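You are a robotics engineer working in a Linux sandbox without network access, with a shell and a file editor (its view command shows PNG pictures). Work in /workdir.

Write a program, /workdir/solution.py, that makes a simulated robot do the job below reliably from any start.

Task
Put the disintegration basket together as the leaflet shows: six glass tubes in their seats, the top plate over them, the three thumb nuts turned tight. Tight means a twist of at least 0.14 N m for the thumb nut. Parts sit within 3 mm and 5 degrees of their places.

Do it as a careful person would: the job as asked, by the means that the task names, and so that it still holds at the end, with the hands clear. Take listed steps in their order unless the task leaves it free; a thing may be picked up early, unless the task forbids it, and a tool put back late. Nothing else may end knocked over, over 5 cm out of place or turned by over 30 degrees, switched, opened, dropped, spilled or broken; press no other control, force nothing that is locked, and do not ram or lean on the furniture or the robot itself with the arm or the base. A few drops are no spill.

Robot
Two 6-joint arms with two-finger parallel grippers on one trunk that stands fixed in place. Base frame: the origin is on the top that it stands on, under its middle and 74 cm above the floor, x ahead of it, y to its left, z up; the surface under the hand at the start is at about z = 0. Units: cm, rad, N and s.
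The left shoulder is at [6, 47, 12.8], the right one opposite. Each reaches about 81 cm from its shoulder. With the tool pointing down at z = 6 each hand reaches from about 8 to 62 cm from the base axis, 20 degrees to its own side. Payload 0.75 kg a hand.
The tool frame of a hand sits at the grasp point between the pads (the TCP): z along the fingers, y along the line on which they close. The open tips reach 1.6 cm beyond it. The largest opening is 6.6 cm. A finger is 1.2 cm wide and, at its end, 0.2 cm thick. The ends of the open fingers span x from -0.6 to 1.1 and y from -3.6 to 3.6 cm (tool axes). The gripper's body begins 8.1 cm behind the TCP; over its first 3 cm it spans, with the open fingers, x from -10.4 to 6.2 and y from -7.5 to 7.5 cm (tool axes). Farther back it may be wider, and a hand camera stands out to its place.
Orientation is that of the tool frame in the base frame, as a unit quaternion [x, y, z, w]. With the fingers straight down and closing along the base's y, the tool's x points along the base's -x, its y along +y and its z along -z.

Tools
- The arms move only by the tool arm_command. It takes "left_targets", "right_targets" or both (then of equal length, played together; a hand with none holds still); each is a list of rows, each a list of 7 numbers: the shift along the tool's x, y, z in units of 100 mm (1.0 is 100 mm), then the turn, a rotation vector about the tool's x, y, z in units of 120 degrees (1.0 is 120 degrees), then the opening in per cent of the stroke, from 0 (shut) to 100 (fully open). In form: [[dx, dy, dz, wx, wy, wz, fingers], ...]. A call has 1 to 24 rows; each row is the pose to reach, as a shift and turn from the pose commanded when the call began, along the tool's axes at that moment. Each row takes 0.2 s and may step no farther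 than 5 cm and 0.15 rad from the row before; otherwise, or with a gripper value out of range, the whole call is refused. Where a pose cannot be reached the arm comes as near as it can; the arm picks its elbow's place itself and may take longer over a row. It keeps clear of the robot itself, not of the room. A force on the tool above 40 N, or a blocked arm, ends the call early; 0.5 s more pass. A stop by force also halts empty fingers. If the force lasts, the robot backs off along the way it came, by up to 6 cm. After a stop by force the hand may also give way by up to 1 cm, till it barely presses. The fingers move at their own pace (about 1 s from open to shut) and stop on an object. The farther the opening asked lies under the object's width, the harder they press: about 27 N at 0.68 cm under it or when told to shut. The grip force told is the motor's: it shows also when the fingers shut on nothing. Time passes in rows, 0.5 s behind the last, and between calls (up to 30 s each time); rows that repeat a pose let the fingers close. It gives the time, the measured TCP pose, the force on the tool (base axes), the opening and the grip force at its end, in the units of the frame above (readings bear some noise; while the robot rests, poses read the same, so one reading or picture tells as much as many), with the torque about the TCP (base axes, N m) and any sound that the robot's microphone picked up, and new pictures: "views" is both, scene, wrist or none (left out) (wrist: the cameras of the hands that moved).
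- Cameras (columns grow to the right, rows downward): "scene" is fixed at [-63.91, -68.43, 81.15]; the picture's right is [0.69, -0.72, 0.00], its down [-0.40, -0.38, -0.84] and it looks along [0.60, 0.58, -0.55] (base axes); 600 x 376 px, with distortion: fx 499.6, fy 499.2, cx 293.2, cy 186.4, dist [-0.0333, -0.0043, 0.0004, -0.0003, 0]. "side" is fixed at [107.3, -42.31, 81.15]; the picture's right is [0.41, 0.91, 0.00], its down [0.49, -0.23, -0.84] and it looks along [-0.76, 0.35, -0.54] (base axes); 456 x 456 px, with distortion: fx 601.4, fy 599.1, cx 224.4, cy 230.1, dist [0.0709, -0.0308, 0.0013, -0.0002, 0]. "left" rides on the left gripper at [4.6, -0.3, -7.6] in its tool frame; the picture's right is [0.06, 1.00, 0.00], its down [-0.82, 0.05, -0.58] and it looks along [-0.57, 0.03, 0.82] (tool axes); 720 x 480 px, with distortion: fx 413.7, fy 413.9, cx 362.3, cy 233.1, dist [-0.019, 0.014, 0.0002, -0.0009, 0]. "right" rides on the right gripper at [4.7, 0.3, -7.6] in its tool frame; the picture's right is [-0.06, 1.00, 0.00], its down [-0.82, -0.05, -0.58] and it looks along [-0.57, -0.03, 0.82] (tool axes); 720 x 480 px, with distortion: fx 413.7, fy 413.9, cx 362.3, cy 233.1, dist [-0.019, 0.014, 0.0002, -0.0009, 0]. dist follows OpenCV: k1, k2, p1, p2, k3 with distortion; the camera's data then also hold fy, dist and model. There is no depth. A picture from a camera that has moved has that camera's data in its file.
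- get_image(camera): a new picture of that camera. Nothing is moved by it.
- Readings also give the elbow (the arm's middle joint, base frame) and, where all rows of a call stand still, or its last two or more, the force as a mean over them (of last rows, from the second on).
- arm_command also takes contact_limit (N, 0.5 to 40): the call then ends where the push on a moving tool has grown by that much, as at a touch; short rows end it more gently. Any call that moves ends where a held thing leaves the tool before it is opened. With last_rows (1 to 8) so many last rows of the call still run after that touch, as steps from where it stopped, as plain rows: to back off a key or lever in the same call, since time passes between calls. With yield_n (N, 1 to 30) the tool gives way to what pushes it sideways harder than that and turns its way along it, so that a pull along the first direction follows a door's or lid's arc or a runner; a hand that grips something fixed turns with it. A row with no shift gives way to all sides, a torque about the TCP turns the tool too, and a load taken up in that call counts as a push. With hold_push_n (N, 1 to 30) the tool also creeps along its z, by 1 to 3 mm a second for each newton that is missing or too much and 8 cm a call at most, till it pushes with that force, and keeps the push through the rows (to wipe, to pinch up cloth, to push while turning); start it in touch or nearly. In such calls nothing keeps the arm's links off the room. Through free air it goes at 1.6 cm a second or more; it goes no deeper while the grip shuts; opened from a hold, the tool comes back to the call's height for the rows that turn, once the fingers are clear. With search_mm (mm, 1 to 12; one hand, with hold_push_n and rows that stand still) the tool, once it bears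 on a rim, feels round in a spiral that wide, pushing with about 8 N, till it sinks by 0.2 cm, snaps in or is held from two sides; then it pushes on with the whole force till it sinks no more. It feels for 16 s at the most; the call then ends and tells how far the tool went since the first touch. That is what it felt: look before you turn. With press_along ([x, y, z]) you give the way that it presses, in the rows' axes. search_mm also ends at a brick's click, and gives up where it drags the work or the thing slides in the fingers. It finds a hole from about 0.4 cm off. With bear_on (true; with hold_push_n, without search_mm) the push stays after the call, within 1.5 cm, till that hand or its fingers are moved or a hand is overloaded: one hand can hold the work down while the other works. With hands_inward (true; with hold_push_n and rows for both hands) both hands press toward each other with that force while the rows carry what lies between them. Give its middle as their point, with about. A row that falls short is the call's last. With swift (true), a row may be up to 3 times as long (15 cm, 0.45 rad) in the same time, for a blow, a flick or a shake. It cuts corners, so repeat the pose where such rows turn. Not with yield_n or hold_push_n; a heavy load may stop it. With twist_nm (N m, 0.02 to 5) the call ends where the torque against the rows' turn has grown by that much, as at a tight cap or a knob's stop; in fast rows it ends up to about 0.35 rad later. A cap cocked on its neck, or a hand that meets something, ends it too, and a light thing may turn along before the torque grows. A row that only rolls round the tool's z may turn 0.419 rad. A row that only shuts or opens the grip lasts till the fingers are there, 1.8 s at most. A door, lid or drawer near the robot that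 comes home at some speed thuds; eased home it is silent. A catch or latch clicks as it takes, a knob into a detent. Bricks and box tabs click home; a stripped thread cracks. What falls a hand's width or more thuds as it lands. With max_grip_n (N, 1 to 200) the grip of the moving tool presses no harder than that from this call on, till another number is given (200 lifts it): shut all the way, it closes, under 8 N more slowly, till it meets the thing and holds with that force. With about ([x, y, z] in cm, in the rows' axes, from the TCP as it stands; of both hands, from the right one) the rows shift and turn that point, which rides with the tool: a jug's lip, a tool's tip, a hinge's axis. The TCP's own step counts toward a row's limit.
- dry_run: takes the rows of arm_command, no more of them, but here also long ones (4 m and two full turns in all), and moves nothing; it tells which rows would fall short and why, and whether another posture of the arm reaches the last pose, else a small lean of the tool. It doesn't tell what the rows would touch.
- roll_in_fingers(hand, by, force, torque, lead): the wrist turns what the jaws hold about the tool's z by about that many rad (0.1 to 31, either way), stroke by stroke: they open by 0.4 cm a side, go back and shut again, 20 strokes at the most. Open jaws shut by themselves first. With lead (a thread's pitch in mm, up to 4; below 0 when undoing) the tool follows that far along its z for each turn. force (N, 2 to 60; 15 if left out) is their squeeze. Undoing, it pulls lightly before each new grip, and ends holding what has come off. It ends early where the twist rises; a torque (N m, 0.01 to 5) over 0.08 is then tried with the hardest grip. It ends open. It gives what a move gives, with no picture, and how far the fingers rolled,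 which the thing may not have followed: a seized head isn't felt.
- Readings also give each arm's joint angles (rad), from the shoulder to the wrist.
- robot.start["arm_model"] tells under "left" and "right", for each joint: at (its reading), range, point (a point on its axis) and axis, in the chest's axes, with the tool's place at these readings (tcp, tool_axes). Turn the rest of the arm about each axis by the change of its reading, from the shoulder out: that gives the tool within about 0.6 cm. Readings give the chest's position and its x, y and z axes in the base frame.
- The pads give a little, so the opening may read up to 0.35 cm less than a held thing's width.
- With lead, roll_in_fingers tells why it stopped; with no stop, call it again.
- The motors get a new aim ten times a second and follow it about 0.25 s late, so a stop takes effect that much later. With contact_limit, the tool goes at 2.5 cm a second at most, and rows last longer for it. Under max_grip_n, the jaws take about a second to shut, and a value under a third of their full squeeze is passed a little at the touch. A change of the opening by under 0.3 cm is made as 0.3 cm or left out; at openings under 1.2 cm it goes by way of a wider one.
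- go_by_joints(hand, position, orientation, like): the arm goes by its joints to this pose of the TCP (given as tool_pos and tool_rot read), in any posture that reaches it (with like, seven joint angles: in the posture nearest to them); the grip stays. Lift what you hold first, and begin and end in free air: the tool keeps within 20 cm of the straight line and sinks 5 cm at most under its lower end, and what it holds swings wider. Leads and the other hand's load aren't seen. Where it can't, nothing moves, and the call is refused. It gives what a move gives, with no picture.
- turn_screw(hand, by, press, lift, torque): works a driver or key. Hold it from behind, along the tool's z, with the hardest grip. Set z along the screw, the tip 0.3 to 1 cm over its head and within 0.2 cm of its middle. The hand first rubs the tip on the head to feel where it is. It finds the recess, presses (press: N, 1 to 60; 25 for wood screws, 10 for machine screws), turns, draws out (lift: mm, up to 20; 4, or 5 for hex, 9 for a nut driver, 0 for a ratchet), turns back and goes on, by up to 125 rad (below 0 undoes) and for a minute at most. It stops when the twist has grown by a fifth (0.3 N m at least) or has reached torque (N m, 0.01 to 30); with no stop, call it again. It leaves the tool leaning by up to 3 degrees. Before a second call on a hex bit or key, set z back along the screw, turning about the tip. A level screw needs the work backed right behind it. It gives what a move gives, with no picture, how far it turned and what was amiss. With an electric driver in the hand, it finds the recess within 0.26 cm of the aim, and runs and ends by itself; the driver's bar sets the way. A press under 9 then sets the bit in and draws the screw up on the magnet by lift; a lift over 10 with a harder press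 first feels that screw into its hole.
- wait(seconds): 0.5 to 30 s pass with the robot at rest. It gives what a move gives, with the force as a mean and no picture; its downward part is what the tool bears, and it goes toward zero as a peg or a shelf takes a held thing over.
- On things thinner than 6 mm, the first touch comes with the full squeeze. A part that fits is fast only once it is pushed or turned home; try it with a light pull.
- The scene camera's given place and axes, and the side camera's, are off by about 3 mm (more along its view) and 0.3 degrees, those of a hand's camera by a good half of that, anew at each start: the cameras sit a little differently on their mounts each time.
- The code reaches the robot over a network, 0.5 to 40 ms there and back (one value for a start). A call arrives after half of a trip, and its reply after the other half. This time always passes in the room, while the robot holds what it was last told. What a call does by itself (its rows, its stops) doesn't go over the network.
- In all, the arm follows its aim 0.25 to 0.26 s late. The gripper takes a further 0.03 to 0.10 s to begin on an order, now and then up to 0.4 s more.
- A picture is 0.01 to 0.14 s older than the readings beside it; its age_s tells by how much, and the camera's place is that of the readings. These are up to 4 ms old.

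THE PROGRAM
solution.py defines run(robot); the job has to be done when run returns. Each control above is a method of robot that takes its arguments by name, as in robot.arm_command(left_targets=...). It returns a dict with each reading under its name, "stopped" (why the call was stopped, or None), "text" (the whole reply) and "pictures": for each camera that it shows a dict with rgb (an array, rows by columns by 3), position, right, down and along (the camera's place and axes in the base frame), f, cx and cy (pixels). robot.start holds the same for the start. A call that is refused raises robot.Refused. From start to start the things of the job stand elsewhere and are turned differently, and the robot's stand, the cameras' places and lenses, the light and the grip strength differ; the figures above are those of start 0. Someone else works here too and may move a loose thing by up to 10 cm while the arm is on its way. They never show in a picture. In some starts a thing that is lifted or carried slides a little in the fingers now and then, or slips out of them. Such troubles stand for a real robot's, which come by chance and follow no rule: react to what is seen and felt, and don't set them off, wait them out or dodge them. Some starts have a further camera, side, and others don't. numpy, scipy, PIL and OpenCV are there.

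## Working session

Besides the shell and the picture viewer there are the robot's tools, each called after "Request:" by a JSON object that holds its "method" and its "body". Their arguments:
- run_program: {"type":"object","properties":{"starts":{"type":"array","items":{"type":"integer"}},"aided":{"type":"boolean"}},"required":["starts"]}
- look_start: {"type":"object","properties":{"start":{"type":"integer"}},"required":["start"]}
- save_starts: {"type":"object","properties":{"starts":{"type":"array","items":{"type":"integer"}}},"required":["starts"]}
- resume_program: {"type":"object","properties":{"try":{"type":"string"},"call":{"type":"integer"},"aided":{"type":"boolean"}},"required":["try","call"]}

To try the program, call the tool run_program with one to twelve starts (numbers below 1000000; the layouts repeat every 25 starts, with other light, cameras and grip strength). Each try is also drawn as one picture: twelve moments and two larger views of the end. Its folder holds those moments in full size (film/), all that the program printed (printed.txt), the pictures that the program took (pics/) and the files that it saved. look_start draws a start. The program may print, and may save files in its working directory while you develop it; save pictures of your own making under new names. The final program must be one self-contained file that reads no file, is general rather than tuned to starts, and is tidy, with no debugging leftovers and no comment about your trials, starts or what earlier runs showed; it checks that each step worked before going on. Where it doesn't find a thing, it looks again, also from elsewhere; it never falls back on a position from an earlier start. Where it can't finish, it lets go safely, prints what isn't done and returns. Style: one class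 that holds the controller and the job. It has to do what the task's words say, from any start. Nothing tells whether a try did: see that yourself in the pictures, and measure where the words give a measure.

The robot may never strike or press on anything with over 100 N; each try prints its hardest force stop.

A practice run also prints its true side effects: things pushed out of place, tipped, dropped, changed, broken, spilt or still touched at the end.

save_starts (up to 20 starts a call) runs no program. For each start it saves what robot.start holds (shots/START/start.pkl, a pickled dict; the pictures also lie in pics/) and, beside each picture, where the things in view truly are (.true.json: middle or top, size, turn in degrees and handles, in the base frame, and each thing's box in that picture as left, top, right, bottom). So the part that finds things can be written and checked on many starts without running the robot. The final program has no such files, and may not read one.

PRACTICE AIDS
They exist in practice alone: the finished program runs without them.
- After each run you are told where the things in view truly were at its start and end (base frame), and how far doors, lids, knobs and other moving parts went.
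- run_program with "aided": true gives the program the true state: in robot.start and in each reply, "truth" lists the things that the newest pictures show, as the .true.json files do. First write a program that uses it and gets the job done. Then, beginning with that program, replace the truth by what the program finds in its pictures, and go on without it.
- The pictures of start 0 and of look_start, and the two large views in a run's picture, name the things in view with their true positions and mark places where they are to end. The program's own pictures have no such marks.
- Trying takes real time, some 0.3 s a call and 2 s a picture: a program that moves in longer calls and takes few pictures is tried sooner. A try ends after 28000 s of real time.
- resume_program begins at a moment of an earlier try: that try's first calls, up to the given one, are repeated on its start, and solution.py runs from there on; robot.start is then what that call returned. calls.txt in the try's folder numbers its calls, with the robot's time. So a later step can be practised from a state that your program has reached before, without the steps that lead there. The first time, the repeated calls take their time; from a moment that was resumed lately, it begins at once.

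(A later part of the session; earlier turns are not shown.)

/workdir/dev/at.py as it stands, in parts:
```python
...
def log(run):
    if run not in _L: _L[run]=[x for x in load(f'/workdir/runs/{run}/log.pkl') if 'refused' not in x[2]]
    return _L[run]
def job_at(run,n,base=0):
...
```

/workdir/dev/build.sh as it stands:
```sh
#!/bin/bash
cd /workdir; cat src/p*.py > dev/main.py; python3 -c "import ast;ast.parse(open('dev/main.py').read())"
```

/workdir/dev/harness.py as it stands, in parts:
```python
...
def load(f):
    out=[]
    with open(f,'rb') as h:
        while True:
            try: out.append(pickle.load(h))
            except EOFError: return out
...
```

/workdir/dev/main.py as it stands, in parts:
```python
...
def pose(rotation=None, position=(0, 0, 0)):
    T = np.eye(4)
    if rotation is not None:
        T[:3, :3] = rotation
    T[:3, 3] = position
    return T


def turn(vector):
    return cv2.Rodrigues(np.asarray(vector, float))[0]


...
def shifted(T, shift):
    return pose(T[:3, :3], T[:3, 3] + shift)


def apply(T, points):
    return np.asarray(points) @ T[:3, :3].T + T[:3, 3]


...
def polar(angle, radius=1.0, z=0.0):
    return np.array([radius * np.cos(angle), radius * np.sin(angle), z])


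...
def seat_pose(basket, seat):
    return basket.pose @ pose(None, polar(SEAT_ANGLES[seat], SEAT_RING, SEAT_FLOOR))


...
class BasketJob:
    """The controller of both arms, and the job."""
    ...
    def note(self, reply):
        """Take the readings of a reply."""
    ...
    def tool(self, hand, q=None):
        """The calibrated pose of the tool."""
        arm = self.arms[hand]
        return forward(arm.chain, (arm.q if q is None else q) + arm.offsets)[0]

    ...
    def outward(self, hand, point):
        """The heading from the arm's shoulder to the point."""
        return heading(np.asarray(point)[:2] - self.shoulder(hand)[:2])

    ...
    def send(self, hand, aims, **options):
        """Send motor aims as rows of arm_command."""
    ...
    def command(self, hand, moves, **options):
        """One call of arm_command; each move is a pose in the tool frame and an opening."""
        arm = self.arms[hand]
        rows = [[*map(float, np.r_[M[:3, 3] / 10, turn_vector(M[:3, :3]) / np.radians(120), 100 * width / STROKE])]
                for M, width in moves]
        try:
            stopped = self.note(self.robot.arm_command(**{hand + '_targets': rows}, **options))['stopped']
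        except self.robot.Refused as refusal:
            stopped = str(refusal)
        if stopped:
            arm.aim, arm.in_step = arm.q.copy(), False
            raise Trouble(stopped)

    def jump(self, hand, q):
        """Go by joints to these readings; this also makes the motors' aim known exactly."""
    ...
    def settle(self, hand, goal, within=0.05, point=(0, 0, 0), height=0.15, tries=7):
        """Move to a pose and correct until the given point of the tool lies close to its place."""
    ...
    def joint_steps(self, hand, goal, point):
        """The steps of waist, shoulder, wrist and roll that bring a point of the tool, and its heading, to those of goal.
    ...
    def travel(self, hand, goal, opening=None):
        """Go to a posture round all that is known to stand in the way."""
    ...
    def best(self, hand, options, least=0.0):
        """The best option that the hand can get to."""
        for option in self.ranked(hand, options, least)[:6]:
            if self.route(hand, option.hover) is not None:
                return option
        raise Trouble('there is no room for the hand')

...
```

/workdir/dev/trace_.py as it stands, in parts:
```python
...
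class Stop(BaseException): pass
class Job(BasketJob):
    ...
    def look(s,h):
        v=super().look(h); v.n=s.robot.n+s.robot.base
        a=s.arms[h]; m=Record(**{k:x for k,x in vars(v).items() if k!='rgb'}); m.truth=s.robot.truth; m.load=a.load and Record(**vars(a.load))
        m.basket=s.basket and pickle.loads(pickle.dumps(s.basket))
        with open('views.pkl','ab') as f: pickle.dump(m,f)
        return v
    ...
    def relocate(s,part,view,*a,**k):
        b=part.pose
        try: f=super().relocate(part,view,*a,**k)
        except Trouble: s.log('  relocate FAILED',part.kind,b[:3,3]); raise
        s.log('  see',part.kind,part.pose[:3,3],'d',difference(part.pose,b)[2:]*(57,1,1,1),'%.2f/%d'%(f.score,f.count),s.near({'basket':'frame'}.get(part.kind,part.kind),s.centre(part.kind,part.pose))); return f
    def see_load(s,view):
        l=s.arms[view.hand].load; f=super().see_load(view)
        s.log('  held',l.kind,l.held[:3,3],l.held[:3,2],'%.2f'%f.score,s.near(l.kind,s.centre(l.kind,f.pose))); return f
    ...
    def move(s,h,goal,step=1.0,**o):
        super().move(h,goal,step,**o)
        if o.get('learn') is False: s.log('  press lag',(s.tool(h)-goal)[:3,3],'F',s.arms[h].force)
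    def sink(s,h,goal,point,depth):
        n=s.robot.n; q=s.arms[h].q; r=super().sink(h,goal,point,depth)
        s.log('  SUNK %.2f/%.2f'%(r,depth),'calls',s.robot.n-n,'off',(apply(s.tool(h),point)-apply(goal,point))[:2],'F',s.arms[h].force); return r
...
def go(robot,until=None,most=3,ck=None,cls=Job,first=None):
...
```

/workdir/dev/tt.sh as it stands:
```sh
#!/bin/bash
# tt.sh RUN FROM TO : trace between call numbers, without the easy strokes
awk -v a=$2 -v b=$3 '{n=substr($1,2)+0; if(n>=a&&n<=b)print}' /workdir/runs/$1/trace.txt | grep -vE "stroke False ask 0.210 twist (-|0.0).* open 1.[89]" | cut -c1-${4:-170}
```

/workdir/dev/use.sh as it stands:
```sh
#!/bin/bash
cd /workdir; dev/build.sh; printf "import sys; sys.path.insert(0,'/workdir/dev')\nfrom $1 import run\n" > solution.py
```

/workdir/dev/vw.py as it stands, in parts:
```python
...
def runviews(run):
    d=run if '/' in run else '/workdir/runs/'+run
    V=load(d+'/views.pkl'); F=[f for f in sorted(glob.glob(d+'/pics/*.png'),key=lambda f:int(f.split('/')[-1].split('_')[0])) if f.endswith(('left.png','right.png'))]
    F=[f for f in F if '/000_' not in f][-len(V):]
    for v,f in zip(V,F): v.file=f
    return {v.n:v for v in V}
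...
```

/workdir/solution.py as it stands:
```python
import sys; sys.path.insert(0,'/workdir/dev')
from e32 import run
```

```bash
cd /workdir; grep -vE "held tube" runs/036_start18/trace.txt | cut -c1-130 | tail -60
```

```text
[76 0s] STEP 2 [] False set() set() cpu 0
[76 0s]  take tube z [ 0. -0. -1.] o 3.9 c -2.2
[78 98s]   see tube [20.56 23.9   0.72] d [ 0.   -0.03  0.12 -0.08] 0.88/112 err [ 0.36 -0.1  -0.1 ] t0
[84 104s]   grip left 0.00 -> 2.38 [20.73 23.55  8.51]
[86 106s]  mate
[88 111s]   see basket [20.69 -0.55 -0.01] d [ 0.18 -0.07  0.05 -0.01] 0.77/151 err [ 0.09 -0.05 -0.04] t0
[93 116s]   see basket [20.72 -0.51 -0.03] d [-0.2   0.04  0.04 -0.01] 0.92/145 err [ 0.12 -0.01 -0.05] t0
[101 124s]   SUNK -0.04/0.78 calls 8 off [-0.01 -0.18] F [-2.8  6.5  8.4]
[102 124s]   see basket [20.7  -0.49 -0.03] d [ 0.01 -0.02  0.02  0.  ] 0.96/139 err [ 0.1   0.01 -0.05] t0
[102 124s]      seen miss [ 0.02 -0.19  0.8 ] axis [-0.  0.  1.]
[103 125s]      roll sunk -0.02 off [ 0.11 -0.1 ] F [-2.3  7.5  5.9]
[104 126s]      roll sunk 0.60 off [-0.06 -0.04] F [-4.9 11.4 -0.4]
[107 129s]   see basket [20.65 -0.39 -0.01] d [-0.37 -0.06  0.1   0.02] 0.96/147 err [ 0.04 -0.09 -0.03] t0
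[122 143s]   SUNK 0.77/0.78 calls 15 off [0.01 0.12] F [-3.5  9.7  1.4]
[125 145s]   see basket [20.63 -0.18 -0.02] d [ 0.13 -0.02  0.22 -0.01] 0.94/148 err [ 0.13 -0.07 -0.04] t0
[131 150s]   SUNK 0.67/0.78 calls 6 off [-0.07  0.23] F [-0.2  1.4  3.8]
[134 152s]   see basket [20.5   0.23 -0.04] d [-0.2  -0.13  0.41 -0.02] 0.96/148 err [ 0.1  -0.06 -0.06] t0
[140 158s]   SUNK -0.24/0.78 calls 6 off [-0.02 -0.06] F [ 1.4 -2.9  4.7]
[141 158s]   see basket [20.47  0.24 -0.  ] d [-0.05 -0.03  0.01  0.03] 0.96/142 err [ 0.07 -0.05 -0.03] t0
[141 158s]      seen miss [ 0.02 -0.01  0.99] axis [ 0.   -0.01  1.  ]
[142 159s]      roll sunk -0.10 off [-0.05  0.03] F [-0.8  4.2  1. ]
[143 161s]      roll sunk 0.02 off [-0.13  0.05] F [-3.8 12.1 -0.6]
[144 162s]      roll sunk 0.04 off [-0.13  0.11] F [-1.4  2.7  2.5]
[145 163s]      roll sunk 0.05 off [-0.1   0.09] F [-2.2  7.9 -0.3]
[146 164s]      deeper sunk 0.04 off [-0.05 -0.02] F [ 1.  -2.4  4.4]
[147 165s]      deeper sunk 0.58 off [-0.08  0.14] F [-2.6  7.1  1.1]
[151 168s]   see basket [20.39  0.55  0.01] d [ 0.09 -0.08  0.31  0.01] 0.96/146 err [ 0.09 -0.03 -0.01] t0
[157 174s]   SUNK 0.78/0.78 calls 6 off [-0.01  0.29] F [-1.4  4.2  4.2]
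[160 176s]   see basket [20.2   1.01 -0.02] d [-0.83 -0.18  0.46 -0.03] 0.96/146 err [ 0.11 -0.08 -0.04] t0
[169 184s]   SUNK -0.05/0.78 calls 9 off [ 0.06 -0.1 ] F [-2.4  7.5  5.6]
[170 184s]   see basket [20.23  0.99  0.01] d [-0.    0.03 -0.02  0.03] 0.94/145 err [ 0.13 -0.1  -0.01] t0
[170 184s]      seen miss [ 0.11 -0.16  0.81] axis [ 0.01 -0.01  1.  ]
[171 185s]      roll sunk -0.03 off [ 0.17 -0.06] F [-4.3 14.1  2.8]
[172 187s]      roll sunk -0.03 off [-0.06 -0.2 ] F [-4.9 14.7  2.8]
[173 188s]      roll sunk -0.05 off [ 0.19 -0.05] F [-1.   2.4  6. ]
[174 189s]      roll sunk -0.05 off [ 0.11 -0.14] F [-3.6 10.3  2.8]
[175 190s]      deeper sunk -0.05 off [ 0.11 -0.15] F [ 0.3 -0.6 10.9]
[176 191s]      deeper sunk -0.05 off [ 0.11 -0.15] F [-0.4  3.4 12. ]
[181 195s]   see basket [20.21  0.99 -0.  ] d [-0.07 -0.02  0.01 -0.02] 0.94/144 err [ 0.12 -0.09 -0.03] t0
[188 201s]   SUNK 0.74/0.78 calls 7 off [-0.04  0.11] F [-3.3  9.  -0.2]
[191 203s]   see basket [20.08  1.43 -0.02] d [-0.26 -0.13  0.43 -0.02] 0.93/151 err [ 0.09 -0.06 -0.04] t0
[200 212s]   SUNK 0.74/0.78 calls 9 off [-0.02  0.26] F [-3.3 11.8  1.4]
```

```bash
cd /workdir/dev; cat > d15.py <<'E'
import sys,re; sys.path.insert(0,'/workdir/dev')
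from vw import *
import at
np.set_printoptions(precision=2,suppress=True,linewidth=200,floatmode='fixed',sign=' ')
run,a,b_=sys.argv[1],int(sys.argv[2]),int(sys.argv[3]); d='/workdir/runs/'+run
V=runviews(d); L=at.log(run); j=None
for l in open(d+'/trace.txt'):
    m=re.match(r'\[(\d+) .*SUNK (\S+)/(\S+) calls (\d+)',l)
    if not m or not a<=int(m[1])<=b_: continue
    n,c=int(m[1]),int(m[4]); j=j or at.job_at(run,n); after=V[min(k for k in V if k>n)]; h=after.hand; held=after.load.held; b=after.basket; q=None
    print(l[:60])
    for k in range(n-c,n+1):
        if h+'_tool_pos' not in L[k][2]: continue
        j.note(L[k][2]); T=j.tool(h)@held; S=min((seat_pose(b,s)[:3,3] for s in range(6)),key=lambda p:norm(p-T[:3,3])); p=T[:3,3]-S-.78*Z; rad=polar(j.outward(h,S))
        if k>n-4: print('   ',k,'rad %.2f tan %.2f z %.2f'%(p@rad,np.cross(rad,p)[2],p[2]),'dq',np.round((j.arms[h].q-q)*1e3,1) if q is not None else '',j.arms[h].force)
        q=j.arms[h].q.copy()
E
python3 d15.py 035_start18 100 200
```

```text
[106 137s]   SUNK -0.03/0.78 calls 8 off [-0.02 -0.07] F [-4
    103 rad 0.06 tan -0.03 z 0.03 dq [ 0.00  0.00  0.00  0.00  0.00  0.00] [ 2.90 -9.00  2.80]
    104 rad 0.06 tan -0.03 z 0.03 dq [ 0.00  0.00  0.00  0.00  0.00  0.00] [ 0.50  2.10  0.90]
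    105 rad 0.06 tan -0.03 z 0.03 dq [ 0.00  0.00  0.00  0.00  0.00  0.00] [ 0.10  1.60  6.50]
    106 rad 0.06 tan -0.04 z 0.03 dq [ 0.00  1.00 -1.80  0.00  1.60  0.00] [-4.20 16.30  3.20]
[114 144s]   SUNK 0.06/0.78 calls 6 off [-0.04 -0.03] F [-1.
    111 rad 0.13 tan -0.04 z 0.48 dq [-0.00 -0.50 -0.10  0.00  0.20 -0.00] [  6.20 -20.40   0.70]
    112 rad 0.17 tan -0.04 z 0.50 dq [-0.10 -0.70  0.80 -0.00 -2.00 -0.00] [  5.00 -18.90   0.20]
    113 rad 0.02 tan -0.05 z -0.06 dq [ 0.20 10.60 -0.30  0.10  1.50  0.00] [-3.50 12.90  0.20]
    114 rad 0.02 tan -0.05 z -0.06 dq [ 0.00  0.00  0.00  0.00  0.00  0.00] [-1.60  5.30  5.70]
[127 155s]   SUNK -0.05/0.78 calls 10 off [-0.01  0.01] F [-
    124 rad 0.22 tan 0.00 z 0.75 dq [-0.10 -0.10 -0.20 -0.00  0.80  0.00] [  7.10 -20.70  -0.50]
    125 rad 0.21 tan -0.01 z 0.77 dq [ 0.10 -0.50  0.20  0.00  0.40 -0.00] [ 2.50 -9.40 -3.10]
    126 rad 0.01 tan 0.00 z 0.14 dq [-0.10  6.50  9.40 -0.00 -6.30 -0.00] [ 0.40 -3.90  5.10]
    127 rad -0.01 tan -0.01 z 0.05 dq [ 0.20  2.00 -0.70  0.10  0.90  0.00] [-5.80 15.60  1.30]
[138 164s]   SUNK -0.02/0.78 calls 8 off [ 0.04 -0.04] F [ 0
    135 rad 0.13 tan 0.06 z 0.76 dq [-0.10 -0.00 -1.00 -0.10 -6.10 -0.00] [ 1.30 -6.20 -3.70]
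    136 rad 0.20 tan 0.08 z 0.79 dq [-0.30 -0.40 -0.20 -0.10 -2.00 -0.00] [  5.40 -15.20  -2.10]
    137 rad 0.01 tan 0.07 z 0.02 dq [ 0.50 14.20  0.50 -0.80  0.30 -0.00] [-4.70 13.30  0.10]
    138 rad 0.02 tan 0.07 z 0.02 dq [ 0.00  0.10 -0.20  0.00 -0.20  0.00] [ 0.80 -0.80  7.30]
[153 177s]   SUNK -0.01/0.78 calls 13 off [-0.02 -0.11] F [ 
    150 rad 0.23 tan -0.12 z 1.30 dq [-0.00 -0.10 -0.60 -0.00  4.50  0.00] [-0.60  1.40 -4.80]
    151 rad 0.25 tan -0.11 z 1.33 dq [-0.10  0.10 -1.20 -0.00  0.60 -0.00] [-1.20  2.30 -4.60]
    152 rad -0.00 tan -0.14 z -0.00 dq [ 0.80 24.80  0.80 -0.40 -1.70 -0.00] [-4.30 11.10  1.60]
    153 rad 0.09 tan -0.12 z 0.01 dq [-0.30 -0.10 -0.20 -0.10 -3.20  0.00] [ 0.50 -1.70  7.30]
[171 193s]   SUNK 0.01/0.78 calls 15 off [-0.01  0.03] F [-4
    168 rad 0.19 tan 0.05 z 0.91 dq [ 0.20 -1.20  0.40  0.10  5.90 -0.00] [ 0.50 -2.90 -3.30]
    169 rad 0.15 tan 0.05 z 0.96 dq [ 0.00 -0.30 -1.20  0.00  3.00  0.00] [-3.00  8.70 -5.10]
    170 rad -0.00 tan 0.07 z 0.08 dq [-0.30 16.90 -0.50 -0.10 -0.90 -0.00] [-1.00  2.70  3.60]
    171 rad 0.04 tan 0.06 z -0.01 dq [ 0.20  1.50  0.30  0.10 -2.50  0.00] [-4.10  7.90  4.20]
[185 206s]   SUNK 0.08/0.78 calls 12 off [-0.06  0.12] F [-0
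    182 rad 0.13 tan -0.02 z 0.81 dq [-0.00 -0.40  0.10 -0.00  0.30 -0.00] [  5.30 -19.00  -2.40]
    183 rad 0.08 tan -0.03 z 0.78 dq [ 0.10 -0.50  1.80  0.00  0.10 -0.00] [  6.90 -23.80   0.70]
    184 rad -0.30 tan -0.01 z -0.04 dq [-0.20 15.50  0.20 -0.10  7.00  0.00] [-4.10 13.40 -0.20]
    185 rad -0.23 tan -0.02 z -0.08 dq [ 0.10  0.60  0.30  0.00 -3.00  0.00] [-0.60  2.60  4.10]
[197 216s]   SUNK -0.03/0.78 calls 8 off [-0.    0.08] F [-4
    194 rad 0.15 tan -0.04 z 0.38 dq [-0.40 -0.00  1.00 -0.10  6.10  0.00] [ 1.10 -2.90  1.70]
    195 rad 0.10 tan -0.04 z 0.37 dq [-0.00  0.20  0.10 -0.00  2.00  0.00] [-2.30  8.30 -1.20]
    196 rad 0.00 tan -0.06 z 0.03 dq [ 0.30  6.40  0.20  0.10  0.40 -0.00] [-1.00  3.20  5.40]
    197 rad 0.00 tan -0.06 z 0.03 dq [ 0.00  0.00  0.00  0.00  0.00  0.00] [-4.40 13.30  1.70]
```

```bash
cd /workdir; cat > dev/e32.py <<'E'
from trace_ import *
import itertools
class K(Job):
    def mate(s,h,places,clear,entry,rest):
        a=s.arms[h]; load,basket=a.load,s.basket
        def goal(place,height,off=0.): return shifted(basket.pose@place.offset,height*Z+off)@inv(load.held)
        def measure():
            v=BasketJob.look(s,h); BasketJob.see_load(s,v); BasketJob.relocate(s,basket,v)
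        place=s.best(h,[Record(**vars(p),pose=goal(p,0),back=(clear+1.5)*Z,opening=load.width+.7) for p in places],-.2)
        s.travel(h,place.hover); measure(); s.settle(h,goal(place,clear),.12,load.held[:3,3],.2)
        for k,(r,mode) in enumerate(itertools.product((.1,.15,.1,.15,.2),'ABCD')):
            s.settle(h,goal(place,entry+.5),.2,load.held[:3,3]); measure(); point=load.held[:3,3]; held=load.held; b0=basket.pose
            g=goal(place,entry); sunk=BasketJob.sink(s,h,goal(place,entry,polar(2.4*k,r)),point,entry-rest)
            def st():
                p=apply(s.tool(h),point)-apply(g,point); return p
            p0=st(); res=[]; t0=s.robot.clock
            if sunk<.4:
                for rep in range(2):
                    T=s.tool(h); P=apply(T,point); aim=a.aim
                    def wig(dx,yaw): return aim+s.joint_steps(h,pose(turn(yaw*Z),P+dx)@shifted(T,-P),point)[0]
                    back=(apply(g,point)-P)*(1,1,0)*0
                    if mode=='A': s.send(h,[wig(polar(t,.35*min(1,t/4)),0) for t in np.arange(1,15)*.8]+[aim]*2)
                    if mode=='B': s.send(h,[wig(0,.14*y) for y in (1,0,-1,0,1,0,-1,0,1,0,-1,0,0)])
                    if mode=='C': s.send(h,[wig(polar(t,.3*min(1,t/4)),.07*(-1)**i) for i,t in enumerate(np.arange(1,15)*.8)]+[aim]*2)
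                    if mode=='D':
                        rep_=s.note(s.robot.arm_command(**{h+'_targets':[[0.,0,0,0,0,0,0]]*2},hold_push_n=6,search_mm=3)); s.log('   txt',rep_['stopped'],rep_['text'][:300].replace('\n',' / '))
                    res.append(round(-st()[2],2))
                    if res[-1]>.3 or mode=='D': break
            t1=s.robot.clock; measure()
            s.log('TRIAL',mode,r,'first %.2f'%sunk,p0[:2],'->',res,'dt %.0f'%(t1-t0),'frame',(basket.pose-b0)[:2,3],'held',(load.held-held)[:3,3],'F',a.force)
            s.move(h,shifted(s.tool(h),(goal(place,entry+.5)-s.tool(h))[2,3]*Z))
            if mode=='D' and res:
                s.move(h,shifted(s.tool(h),.5*Z)); s.jump(h,a.q)
        raise Stop()
def run(robot): go(robot,most=0,ck='/workdir/runs/035_start18/ck_76.pkl',cls=K)
E
dev/use.sh e32
```

```text
(no output)
```

Request:
{"method": "resume_program", "body": {"try": "runs/035_start18", "call": 76, "aided": true}}

```text
start 18: the program ran to its end; ended at 423 s after 285 calls; force stops 0; side effects: db tube1 is still touched; picture: runs/037_start18/film.png
truly, at the start (base frame, cm): basket frame middle [20.6, -0.5, 4.6], turned -14.0 degrees; basket tube middle [13.4, 34.4, 3.9], turned 34.0 degrees; basket tube middle [20.2, 24.0, 4.7], turned -152.0 degrees; basket tube middle [16.6, 15.2, 4.7], turned -173.0 degrees; basket tube middle [29.9, 21.3, 1.2], turned -90.0 degrees; basket tube middle [8.2, 24.9, 1.3], turned -86.0 degrees; basket tube middle [23.8, 13.0, 3.9], turned -53.0 degrees; basket top plate middle [23.0, -19.0, 3.2], turned 58.0 degrees; thumb nut middle [10.1, -31.0, 0.6], turned -5.0 degrees; thumb nut middle [21.6, -36.5, 0.6], turned 63.0 degrees; thumb nut middle [23.8, -30.4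, 1.4], turned -140.0 degrees; basket leaflet middle [43.0, 6.1, 13.3], turned -92.0 degrees; basket tube holder middle [20.0, 23.5, 1.0], turned -90.0 degrees; top plate holder middle [21.2, -24.7, 0.4], turned -88.0 degrees
truly, at the end (base frame, cm): basket frame middle [19.8, 1.9, 4.6], turned -19.0 degrees; basket tube middle [13.4, 34.4, 3.9], turned 34.0 degrees; basket tube middle [20.3, -0.9, 4.3], turned -102.0 degrees; basket tube middle [16.6, 15.2, 4.7], turned -173.0 degrees; basket tube middle [29.9, 21.3, 1.2], turned -90.0 degrees; basket tube middle [8.2, 24.9, 1.3], turned -86.0 degrees; basket tube middle [23.8, 13.0, 3.9], turned -53.0 degrees; basket top plate middle [23.0, -19.0, 3.2], turned 58.0 degrees; thumb nut middle [10.1, -31.0, 0.6], turned -5.0 degrees; thumb nut middle [21.6, -36.5, 0.6], turned 63.0 degrees; thumb nut middle [23.8, -30.4, 1.4], turned -140.0 degrees; basket leaflet middle [43.0, 6.1, 13.3], turned -92.0 degrees; top plate holder middle [21.2, -24.7, 0.4], turned -88.0 degrees; basket tube holder middle [20.0, 23.5, 1.0], turned -90.0 degrees
END (0, False, set(), set()) troubles 0 calls 285 sim 423 real 379 cpu 5
```

```bash
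cd /workdir; grep -E "TRIAL|txt|TROUB" runs/037_start18/trace.txt | cut -c1-330 | tail -60
```

```text
[100 122s] TRIAL A 0.1 first 0.77 [-0.02  0.18] -> [] dt 0 frame [-0.03  0.14] held [-0.07 -0.    0.01] F [-6.1 18.3  0. ]
[111 130s] TRIAL B 0.1 first 0.66 [-0.06  0.11] -> [] dt 0 frame [-0.08  0.09] held [-0.04  0.02  0.  ] F [ 1.  -3.4  4.2]
[125 145s] TRIAL C 0.1 first 0.07 [ 0.04 -0.1 ] -> [np.float64(0.39)] dt 4 frame [ 0.01 -0.12] held [-0.03  0.04  0.01] F [-2.2  5.1 -0.7]
[134 169s]    txt None clock: 169.0 / left_tool_pos: [21.85, -1.81, 8.23] / left_tool_rot: [-0.033, 0.999, 0.004, -0.022] / left_contact_force: [-5.3, 15.3, 5.3] / left_mean force: [0.01, -0.57, 10.35] / left_ft_torque: [-0.23, -0.21, -0.08] / left_opening: 2.38 / left_grasp_force: 33.2 / left_joint angles: [1.241, 0.62, 0.0, 1.
[135 169s] TRIAL D 0.1 first 0.07 [0.02 0.11] -> [np.float64(0.89)] dt 18 frame [0.04 0.21] held [-0.07  0.05 -0.1 ] F [-5.3 15.3  5.3]
[148 185s] TRIAL A 0.15 first -0.00 [-0.18 -0.04] -> [np.float64(0.02), np.float64(0.39)] dt 8 frame [-0.06 -0.02] held [0.   0.03 0.  ] F [-4.9 12.4 -1.7]
[162 199s] TRIAL B 0.15 first 0.02 [ 0.09 -0.03] -> [np.float64(0.49)] dt 3 frame [-0.01  0.06] held [-0.05  0.03  0.01] F [0.  0.7 2.1]
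[175 212s] TRIAL C 0.15 first 0.03 [-0.03  0.16] -> [np.float64(0.37)] dt 4 frame [-0.06 -0.02] held [-0.06  0.04  0.01] F [-1.   4.2 -0.2]
[186 228s]    txt stopped in row 2 (left hand): it sank and bears again, or is held from two sides; the commanded pose is now the measured one clock: 228.3 / left_tool_pos: [21.62, -1.2, 8.11] / left_tool_rot: [-0.017, 1.0, -0.007, -0.023] / left_contact_force: [3.1, -7.6, 4.0] / left_mean force: [1.71, -4.57, 10.07] / left_ft_t
[187 228s] TRIAL D 0.15 first -0.01 [-0.01 -0.25] -> [np.float64(0.88)] dt 8 frame [0.01 0.13] held [-0.12  0.09 -0.06] F [ 3.1 -7.6  4. ]
[203 242s] TRIAL A 0.1 first 0.75 [0.04 0.09] -> [] dt 0 frame [0.01 0.06] held [-0.05  0.02  0.  ] F [-2.1  9.2  1.2]
[218 256s] TRIAL B 0.1 first -0.04 [-0.04  0.11] -> [np.float64(0.33)] dt 3 frame [-0.11  0.31] held [-0.01 -0.01 -0.  ] F [-3.6  7.8  1.8]
[228 267s] TRIAL C 0.1 first 0.04 [ 0.   -0.08] -> [np.float64(0.47)] dt 4 frame [ 0.05 -0.05] held [-0.07  0.02  0.02] F [-0.8  2.6 -0.4]
[247 285s]    txt stopped in row 2 (left hand): it sank and bears again, or is held from two sides; the commanded pose is now the measured one clock: 285.2 / left_tool_pos: [21.31, -0.41, 8.13] / left_tool_rot: [-0.013, 1.0, -0.006, -0.027] / left_contact_force: [3.5, -7.7, 2.9] / left_mean force: [1.36, -3.72, 9.1] / left_ft_to
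[248 285s] TRIAL D 0.1 first 0.03 [-0.09  0.19] -> [np.float64(0.77)] dt 2 frame [-0.06  0.07] held [-0.06  0.06 -0.01] F [ 3.5 -7.7  2.9]
[269 309s] TRIAL A 0.15 first 0.01 [-0.17 -0.17] -> [np.float64(0.02), np.float64(0.42)] dt 8 frame [-0.07 -0.36] held [ 0.08 -0.    0.01] F [ 1.9 -3.5  3.2]
[285 326s] TRIAL B 0.15 first -0.03 [ 0.24 -0.11] -> [np.float64(-0.01), np.float64(-0.01)] dt 6 frame [ 0.01 -0.01] held [-0.05 -0.04 -0.  ] F [-4.3 11.8  4.4]
[294 333s] TRIAL C 0.15 first 0.64 [-0.07  0.13] -> [] dt 0 frame [-0.03  0.14] held [-0.06  0.02  0.  ] F [ 0.1 -3.3  4.8]
[305 353s]    txt stopped in row 2 (left hand): it sank and bears again, or is held from two sides; the commanded pose is now the measured one clock: 352.8 / left_tool_pos: [20.74, -0.25, 7.93] / left_tool_rot: [-0.002, 1.0, -0.004, -0.018] / left_contact_force: [2.5, -8.1, 3.2] / left_mean force: [1.11, -3.1, 10.2] / left_ft_to
[306 353s] TRIAL D 0.15 first -0.01 [-0.06 -0.19] -> [np.float64(0.92)] dt 11 frame [0.01 0.27] held [-0.44  0.03 -0.16] F [ 2.5 -8.1  3.2]
[320 367s] TRIAL A 0.2 first -0.01 [0.21 0.06] -> [np.float64(0.5)] dt 4 frame [ 0.09 -0.03] held [-0.05  0.05  0.01] F [ 2.  -6.2  3.2]
[332 376s] TRIAL B 0.2 first 0.73 [-0.08  0.05] -> [] dt 0 frame [-0.07  0.04] held [-0.08 -0.03  0.01] F [-1.8  9.1  3.6]
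[343 391s] TRIAL C 0.2 first -0.01 [ 0.18 -0.15] -> [np.float64(0.02), np.float64(0.02)] dt 8 frame [ 0.02 -0.2 ] held [-0.07 -0.02 -0.  ] F [-0.8  1.6  6.6]
[357 420s]    txt None clock: 420.3 / left_tool_pos: [21.13, -0.24, 7.86] / left_tool_rot: [0.002, 0.999, 0.0, -0.052] / left_contact_force: [-5.0, 16.3, 13.2] / left_mean force: [0.55, -0.98, 10.16] / left_ft_torque: [-0.08, -0.12, -0.05] / left_opening: 2.34 / left_grasp_force: 32.8 / left_joint angles: [1.222, 0.567, 0.0, 1.2
[358 420s] TRIAL D 0.2 first 0.04 [-0.09  0.23] -> [np.float64(0.85)] dt 18 frame [0.01 0.09] held [-0.14  0.08 -0.02] F [-5.  16.3 13.2]
```

```bash
cd /workdir; dev/tt.sh 035_start0 871 900 140 | grep -v "grip r"; dev/tt.sh 035_start0 1136 1260 140 | grep -vE "grip r|press"; dev/tt.sh 035_start0 1380 1460 140 | grep -vE "grip r|press|see bask"
```

```text
[871 1028s] STEP 12 [0, 1, 2, 3, 4, 5] True {1} {1} cpu 53
[877 1040s]  take nut z [ 0.02  0.12 -0.99] o 2.8 c -1.6
[879 1046s]   see nut [ 22.44 -30.6    0.82] d [ 0.08 -0.07 -0.09 -0.09] 0.72/58 err [-0.16 -0.19 -0.2 ] t90
[887 1054s]   held nut [ 1.41 -0.05  1.68] [-1.   -0.   -0.08] 0.80 err [-0.04 -0.27 -0.41] t90
[887 1054s]  set_down
[889 1058s]   held nut [ 1.43 -0.05  1.62] [-1.   -0.   -0.08] 0.76 err [-0.   -0.28 -0.48] t90
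[891 1061s]   press lag [-0.09  0.02  0.04] F [2.7 0.4 5.7]
[894 1064s] STEP 13 [0, 1, 2, 3, 4, 5] True {1} {1} cpu 55
[900 1079s] STEP 14 [0, 1, 2, 3, 4, 5] True {1} {1} cpu 56
[1136 1418s]   found 8 [('b', 18.8, 2.1, 4.5, 1.0), ('n', 33.5, -33.9, 0.6, 0.43)]
[1136 1418s] STEP 17 [0, 1, 2, 3, 4, 5] True {0, 1} {0, 1} cpu 68
[1142 1430s]  take nut z [ 0.03 -0.01 -1.  ] o 3.4 c -1.4
[1144 1437s]   see nut [ 34.14 -33.6    1.1 ] d [-0.    0.03  0.07  0.01] 0.83/60 err [-0.05 -0.2  -0.1 ] t180
[1152 1445s]   held nut [ 0.46 -0.01  0.8 ] [0.03 0.01 1.  ] 0.77 err [-0.12 -0.17 -0.08] t180
[1152 1445s]  set_down
[1154 1447s]   held nut [ 0.46 -0.01  0.8 ] [0.03 0.   1.  ] 0.73 err [-0.06 -0.13  0.03] t179
[1159 1454s] STEP 18 [0, 1, 2, 3, 4, 5] True {0, 1} {0, 1} cpu 73
[1165 1467s]  take nut z [-0.03  0.02 -1.  ] o 3.4 c -1.4
[1167 1474s]   see nut [ 33.67 -32.01   1.13] d [-0.    0.06  0.06  0.01] 0.85/59 err [-0.13 -0.21 -0.07] t180
[1175 1482s]   held nut [ 0.58 -0.01  0.76] [-0.03  0.    1.  ] 0.67 err [-0.04 -0.14 -0.05] t179
[1175 1482s]  set_down
[1177 1484s]   held nut [ 0.58 -0.    0.76] [-0.04  0.01  1.  ] 0.67 err [-0.06 -0.12 -0.03] t179
[1182 1490s] STEP 19 [0, 1, 2, 3, 4, 5] True {0, 1} {0, 1} cpu 79
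[1188 1503s]  take nut z [ 0.04 -0.01 -1.  ] o 2.8 c -1.5
[1190 1510s]   see nut [ 33.54 -34.54   1.11] d [-0.    0.03  0.06  0.01] 0.88/60 err [-0.06 -0.14 -0.09] t180
[1198 1518s]   held nut [ 0.42 -0.    0.75] [0.03 0.   1.  ] 0.75 err [-0.05 -0.2  -0.02] t180
[1198 1518s]  set_down
[1200 1519s]   held nut [ 0.42 -0.    0.75] [0.03 0.   1.  ] 0.75 err [-0.13 -0.2  -0.09] t180
[1205 1526s] STEP 20 [0, 1, 2, 3, 4, 5] True {0, 1} {0, 1} cpu 84
[1211 1537s]  take nut z [ 0.03 -0.02 -1.  ] o 3.4 c -1.7
[1213 1543s]   see nut [ 33.59 -37.16   1.11] d [0.   0.05 0.05 0.01] 0.80/60 err [-0.11 -0.17 -0.09] t180
[1221 1551s]   held nut [ 0.45 -0.01  0.77] [ 0.04 -0.    1.  ] 0.72 err [-0.08 -0.17 -0.02] t180
[1221 1551s]  set_down
[1223 1553s]   held nut [ 0.45 -0.    0.77] [ 0.03 -0.    1.  ] 0.81 err [-0.03 -0.2  -0.05] t179
[1228 1560s] STEP 21 [0, 1, 2, 3, 4, 5] True {0, 1} {0, 1} cpu 89
[1234 1573s]  take nut z [-0.03  0.03 -1.  ] o 3.4 c -1.5
[1236 1580s]   see nut [ 33.75 -34.67   1.11] d [0.   0.13 0.07 0.01] 0.87/60 err [-0.05 -0.17 -0.09] t180
[1248 1591s]   held nut [ 0.49 -0.01  0.85] [-0.07 -0.    1.  ] 0.85 err [-0.04 -0.19 -0.02] t179
[1248 1591s]  set_down
[1250 1593s]   held nut [ 0.49 -0.    0.85] [-0.07 -0.    1.  ] 0.90 err [-0.06 -0.2  -0.13] t178
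[1255 1600s] STEP 22 [0, 1, 2, 3, 4, 5] True {0, 1} {0, 1} cpu 94
[1380 1793s] STEP 27 [0, 1, 2, 3, 4, 5] True {0, 1} {0, 1} cpu 108
[1382 1796s]  take nut z [-0. -0. -1.] o 3.4 c -1.4
[1384 1798s]   see nut [ 33.66 -39.51  -0.03] d [-0.    0.    0.04 -0.01] 1.00/52 err [-0.13 -0.21 -0.03] t0
[1392 1805s]   held nut [ 0.13 -0.    1.97] [ 0. -0. -1.] 1.00 err [-0.11 -0.2  -0.14] t1
[1392 1805s]  mate
[1395 1814s]   held nut [0.12 0.   1.97] [ 0.01 -0.   -1.  ] 0.97 err [-0.09 -0.25 -0.05] t0
[1397 1816s]   held nut [0.12 0.   1.97] [ 0. -0. -1.] 0.95 err [-0.09 -0.33 -0.08] t1
[1410 1827s]   SUNK 0.18/0.55 calls 13 off [-0.01 -0.1 ] F [ -6.2 -18.2   0.9]
[1415 1831s]   held nut [0.11 0.   1.97] [ 0. -0. -1.] 0.93 err [-0.11 -0.27 -0.06] t1
[1427 1842s]   SUNK 0.20/0.55 calls 12 off [-0.03  0.03] F [ 5.7 14.3 13.7]
[1430 1844s]   held nut [0.1  0.   1.96] [ 0.01 -0.   -1.  ] 0.95 err [-0.1  -0.31 -0.11] t1
[1436 1849s]   SUNK 0.22/0.55 calls 6 off [ 0.04 -0.05] F [-1.1 -6.1  5.4]
[1439 1851s]   held nut [0.1  0.   1.96] [ 0.01 -0.   -1.  ] 0.95 err [-0.07 -0.28 -0.14] t1
[1447 1858s]   SUNK 0.06/0.55 calls 8 off [-0.04 -0.02] F [-0.1 -0.5  4.5]
[1450 1860s]   held nut [0.1  0.   1.96] [ 0.01 -0.   -1.  ] 0.95 err [-0.11 -0.28 -0.04] t1
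[1458 1868s]   SUNK -0.33/0.55 calls 8 off [-0.01 -0.08] F [-2.  -7.3  0.6]
[1460 1870s] TROUBLE the nut does not go into its place ['next_nut:1882', 'put_nut_on:1891', 'mate:1734']
[1460 1870s]  recover
```

```bash
cd /workdir; dev/tt.sh 035_start18 971 1045 140 | grep -vE "see bask"; dev/tt.sh 035_start18 1132 1190 150
```

```text
[971 1071s] STEP 12 [0, 1, 2, 3, 4, 5] True set() set() cpu 63
[973 1075s]  take nut z [ 0. -0. -1.] o 3.4 c -3.3
[975 1076s]   see nut [ 23.86 -30.53   0.96] d [-0.   -0.02 -0.01 -0.01] 1.00/52 err [ 0.06 -0.13  0.16] t0
[981 1082s]   grip right 0.00 -> 1.82 [ 23.91 -30.42   2.75]
[983 1084s]   held nut [-0.39 -0.02  2.13] [ 0.12 -0.   -0.99] 0.80 err [ 0.22  0.13 -0.2 ] t1
[983 1084s]  mate
[985 1088s]   held nut [-0.39 -0.03  2.13] [ 0.12 -0.   -0.99] 0.83 err [-0.04 -0.09 -0.25] t6
[989 1091s]   held nut [-0.4  -0.02  2.13] [ 0.12 -0.   -0.99] 0.85 err [-0.09 -0.13 -0.27] t7
[995 1097s]   SUNK 0.23/0.55 calls 6 off [-0.01 -0.01] F [ 0.3 -0.2  9.4]
[998 1099s]   held nut [-0.39 -0.02  2.13] [ 0.12 -0.   -0.99] 0.90 err [-0.09 -0.08 -0.32] t6
[1005 1105s]   SUNK 0.26/0.55 calls 7 off [-0.01  0.04] F [-2.1 -4.2  7.8]
[1006 1105s]   held nut [-0.39 -0.03  2.13] [ 0.12 -0.   -0.99] 0.83 err [-0.09 -0.15 -0.28] t6
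[1009 1107s]   held nut [-0.39 -0.02  2.13] [ 0.12 -0.   -0.99] 0.90 err [-0.13 -0.18 -0.28] t6
[1020 1118s]   SUNK 0.27/0.55 calls 11 off [-0.03 -0.04] F [ -3.8 -11.5   3.7]
[1021 1118s]   held nut [-0.39 -0.02  2.13] [ 0.11 -0.   -0.99] 0.88 err [-0.1  -0.07 -0.28] t6
[1024 1120s]   held nut [-0.39 -0.02  2.13] [ 0.11 -0.   -0.99] 0.90 err [-0.03 -0.14 -0.29] t6
[1030 1125s]   SUNK 0.24/0.55 calls 6 off [0.07 0.09] F [-3.2 -7.6  7.1]
[1033 1127s]   held nut [-0.39 -0.02  2.13] [ 0.11 -0.   -0.99] 1.00 err [-0.12 -0.07 -0.25] t5
[1041 1135s]   SUNK 0.27/0.55 calls 8 off [-0.04 -0.13] F [ -3.5 -11.2   4.6]
[1042 1135s]   held nut [-0.38 -0.03  2.14] [ 0.11 -0.   -0.99] 0.83 err [-0.04 -0.15 -0.26] t6
[1044 1137s] TROUBLE the nut does not go into its place ['next_nut:1882', 'put_nut_on:1891', 'mate:1734']
[1044 1137s]  recover
[1045 1138s]  set_down
[1132 1249s]   see basket [20.62 -0.39  0.05] d [ 0.05 -0.01 -0.01 -0.01] 0.81/172 err [ 0.15 -0.08  0.02] t0
[1132 1249s] STEP 14 [0, 1, 2, 3, 4, 5] True {0} set() cpu 71
[1132 1249s]  tighten
[1135 1257s]   nut height 0.43 yaw 103 (([16.7, -1.2, 9.3], -152.0, 0), [([20.5, -0.3, 4.6], -16.0)])
[1137 1258s]   nut height 0.37 yaw 103 (([16.7, -1.2, 9.3], -152.0, 0), [([20.5, -0.3, 4.6], -16.0)])
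[1146 1273s]   grip left 0.73 -> 0.82 [22.11  3.83 10.02]
[1147 1273s]   nut height 0.41 yaw 103 (([16.7, -1.2, 9.3], -152.0, 0), [([20.5, -0.3, 4.6], -16.0)])
[1160 1291s]   nut height 0.35 yaw 105 (([16.6, -1.6, 9.2], -68.0, 0), [([20.4, -0.6, 4.6], -15.0)])
[1170 1307s]   nut height 0.31 yaw 103 (([16.5, -1.8, 9.2], 18.0, 0), [([20.3, -0.8, 4.6], -15.0)])
[1180 1324s]   nut height 0.25 yaw 103 (([16.4, -2.0, 9.1], 106.0, 0), [([20.2, -1.0, 4.6], -15.0)])
[1190 1340s]   nut height 0.15 yaw 105 (([16.3, -2.3, 9.0], -170.0, 0), [([20.1, -1.2, 4.6], -15.0)])
[1190 1340s] TROUBLE the basket has slipped out of the fork ['tighten:1965', 'screw:1996']
```

```bash
cd /workdir; wc -l src/*.py; ls runs | tail -20
```

```text
   202 src/p1_geometry.py
   118 src/p2_space.py
   373 src/p3_vision.py
   261 src/p4_finding.py
    49 src/p4z_grips.py
   351 src/p5_control.py
   219 src/p6_seeing.py
   203 src/p7_handling.py
   298 src/p8_job.py
  2074 total
028_start6
029_start6
030_start6
031_start6
032_start6
033_start6
034_start0
034_start1
034_start10
034_start13
034_start14
034_start17
034_start18
034_start22
035_start0
035_start10
035_start13
035_start18
036_start18
037_start18
```

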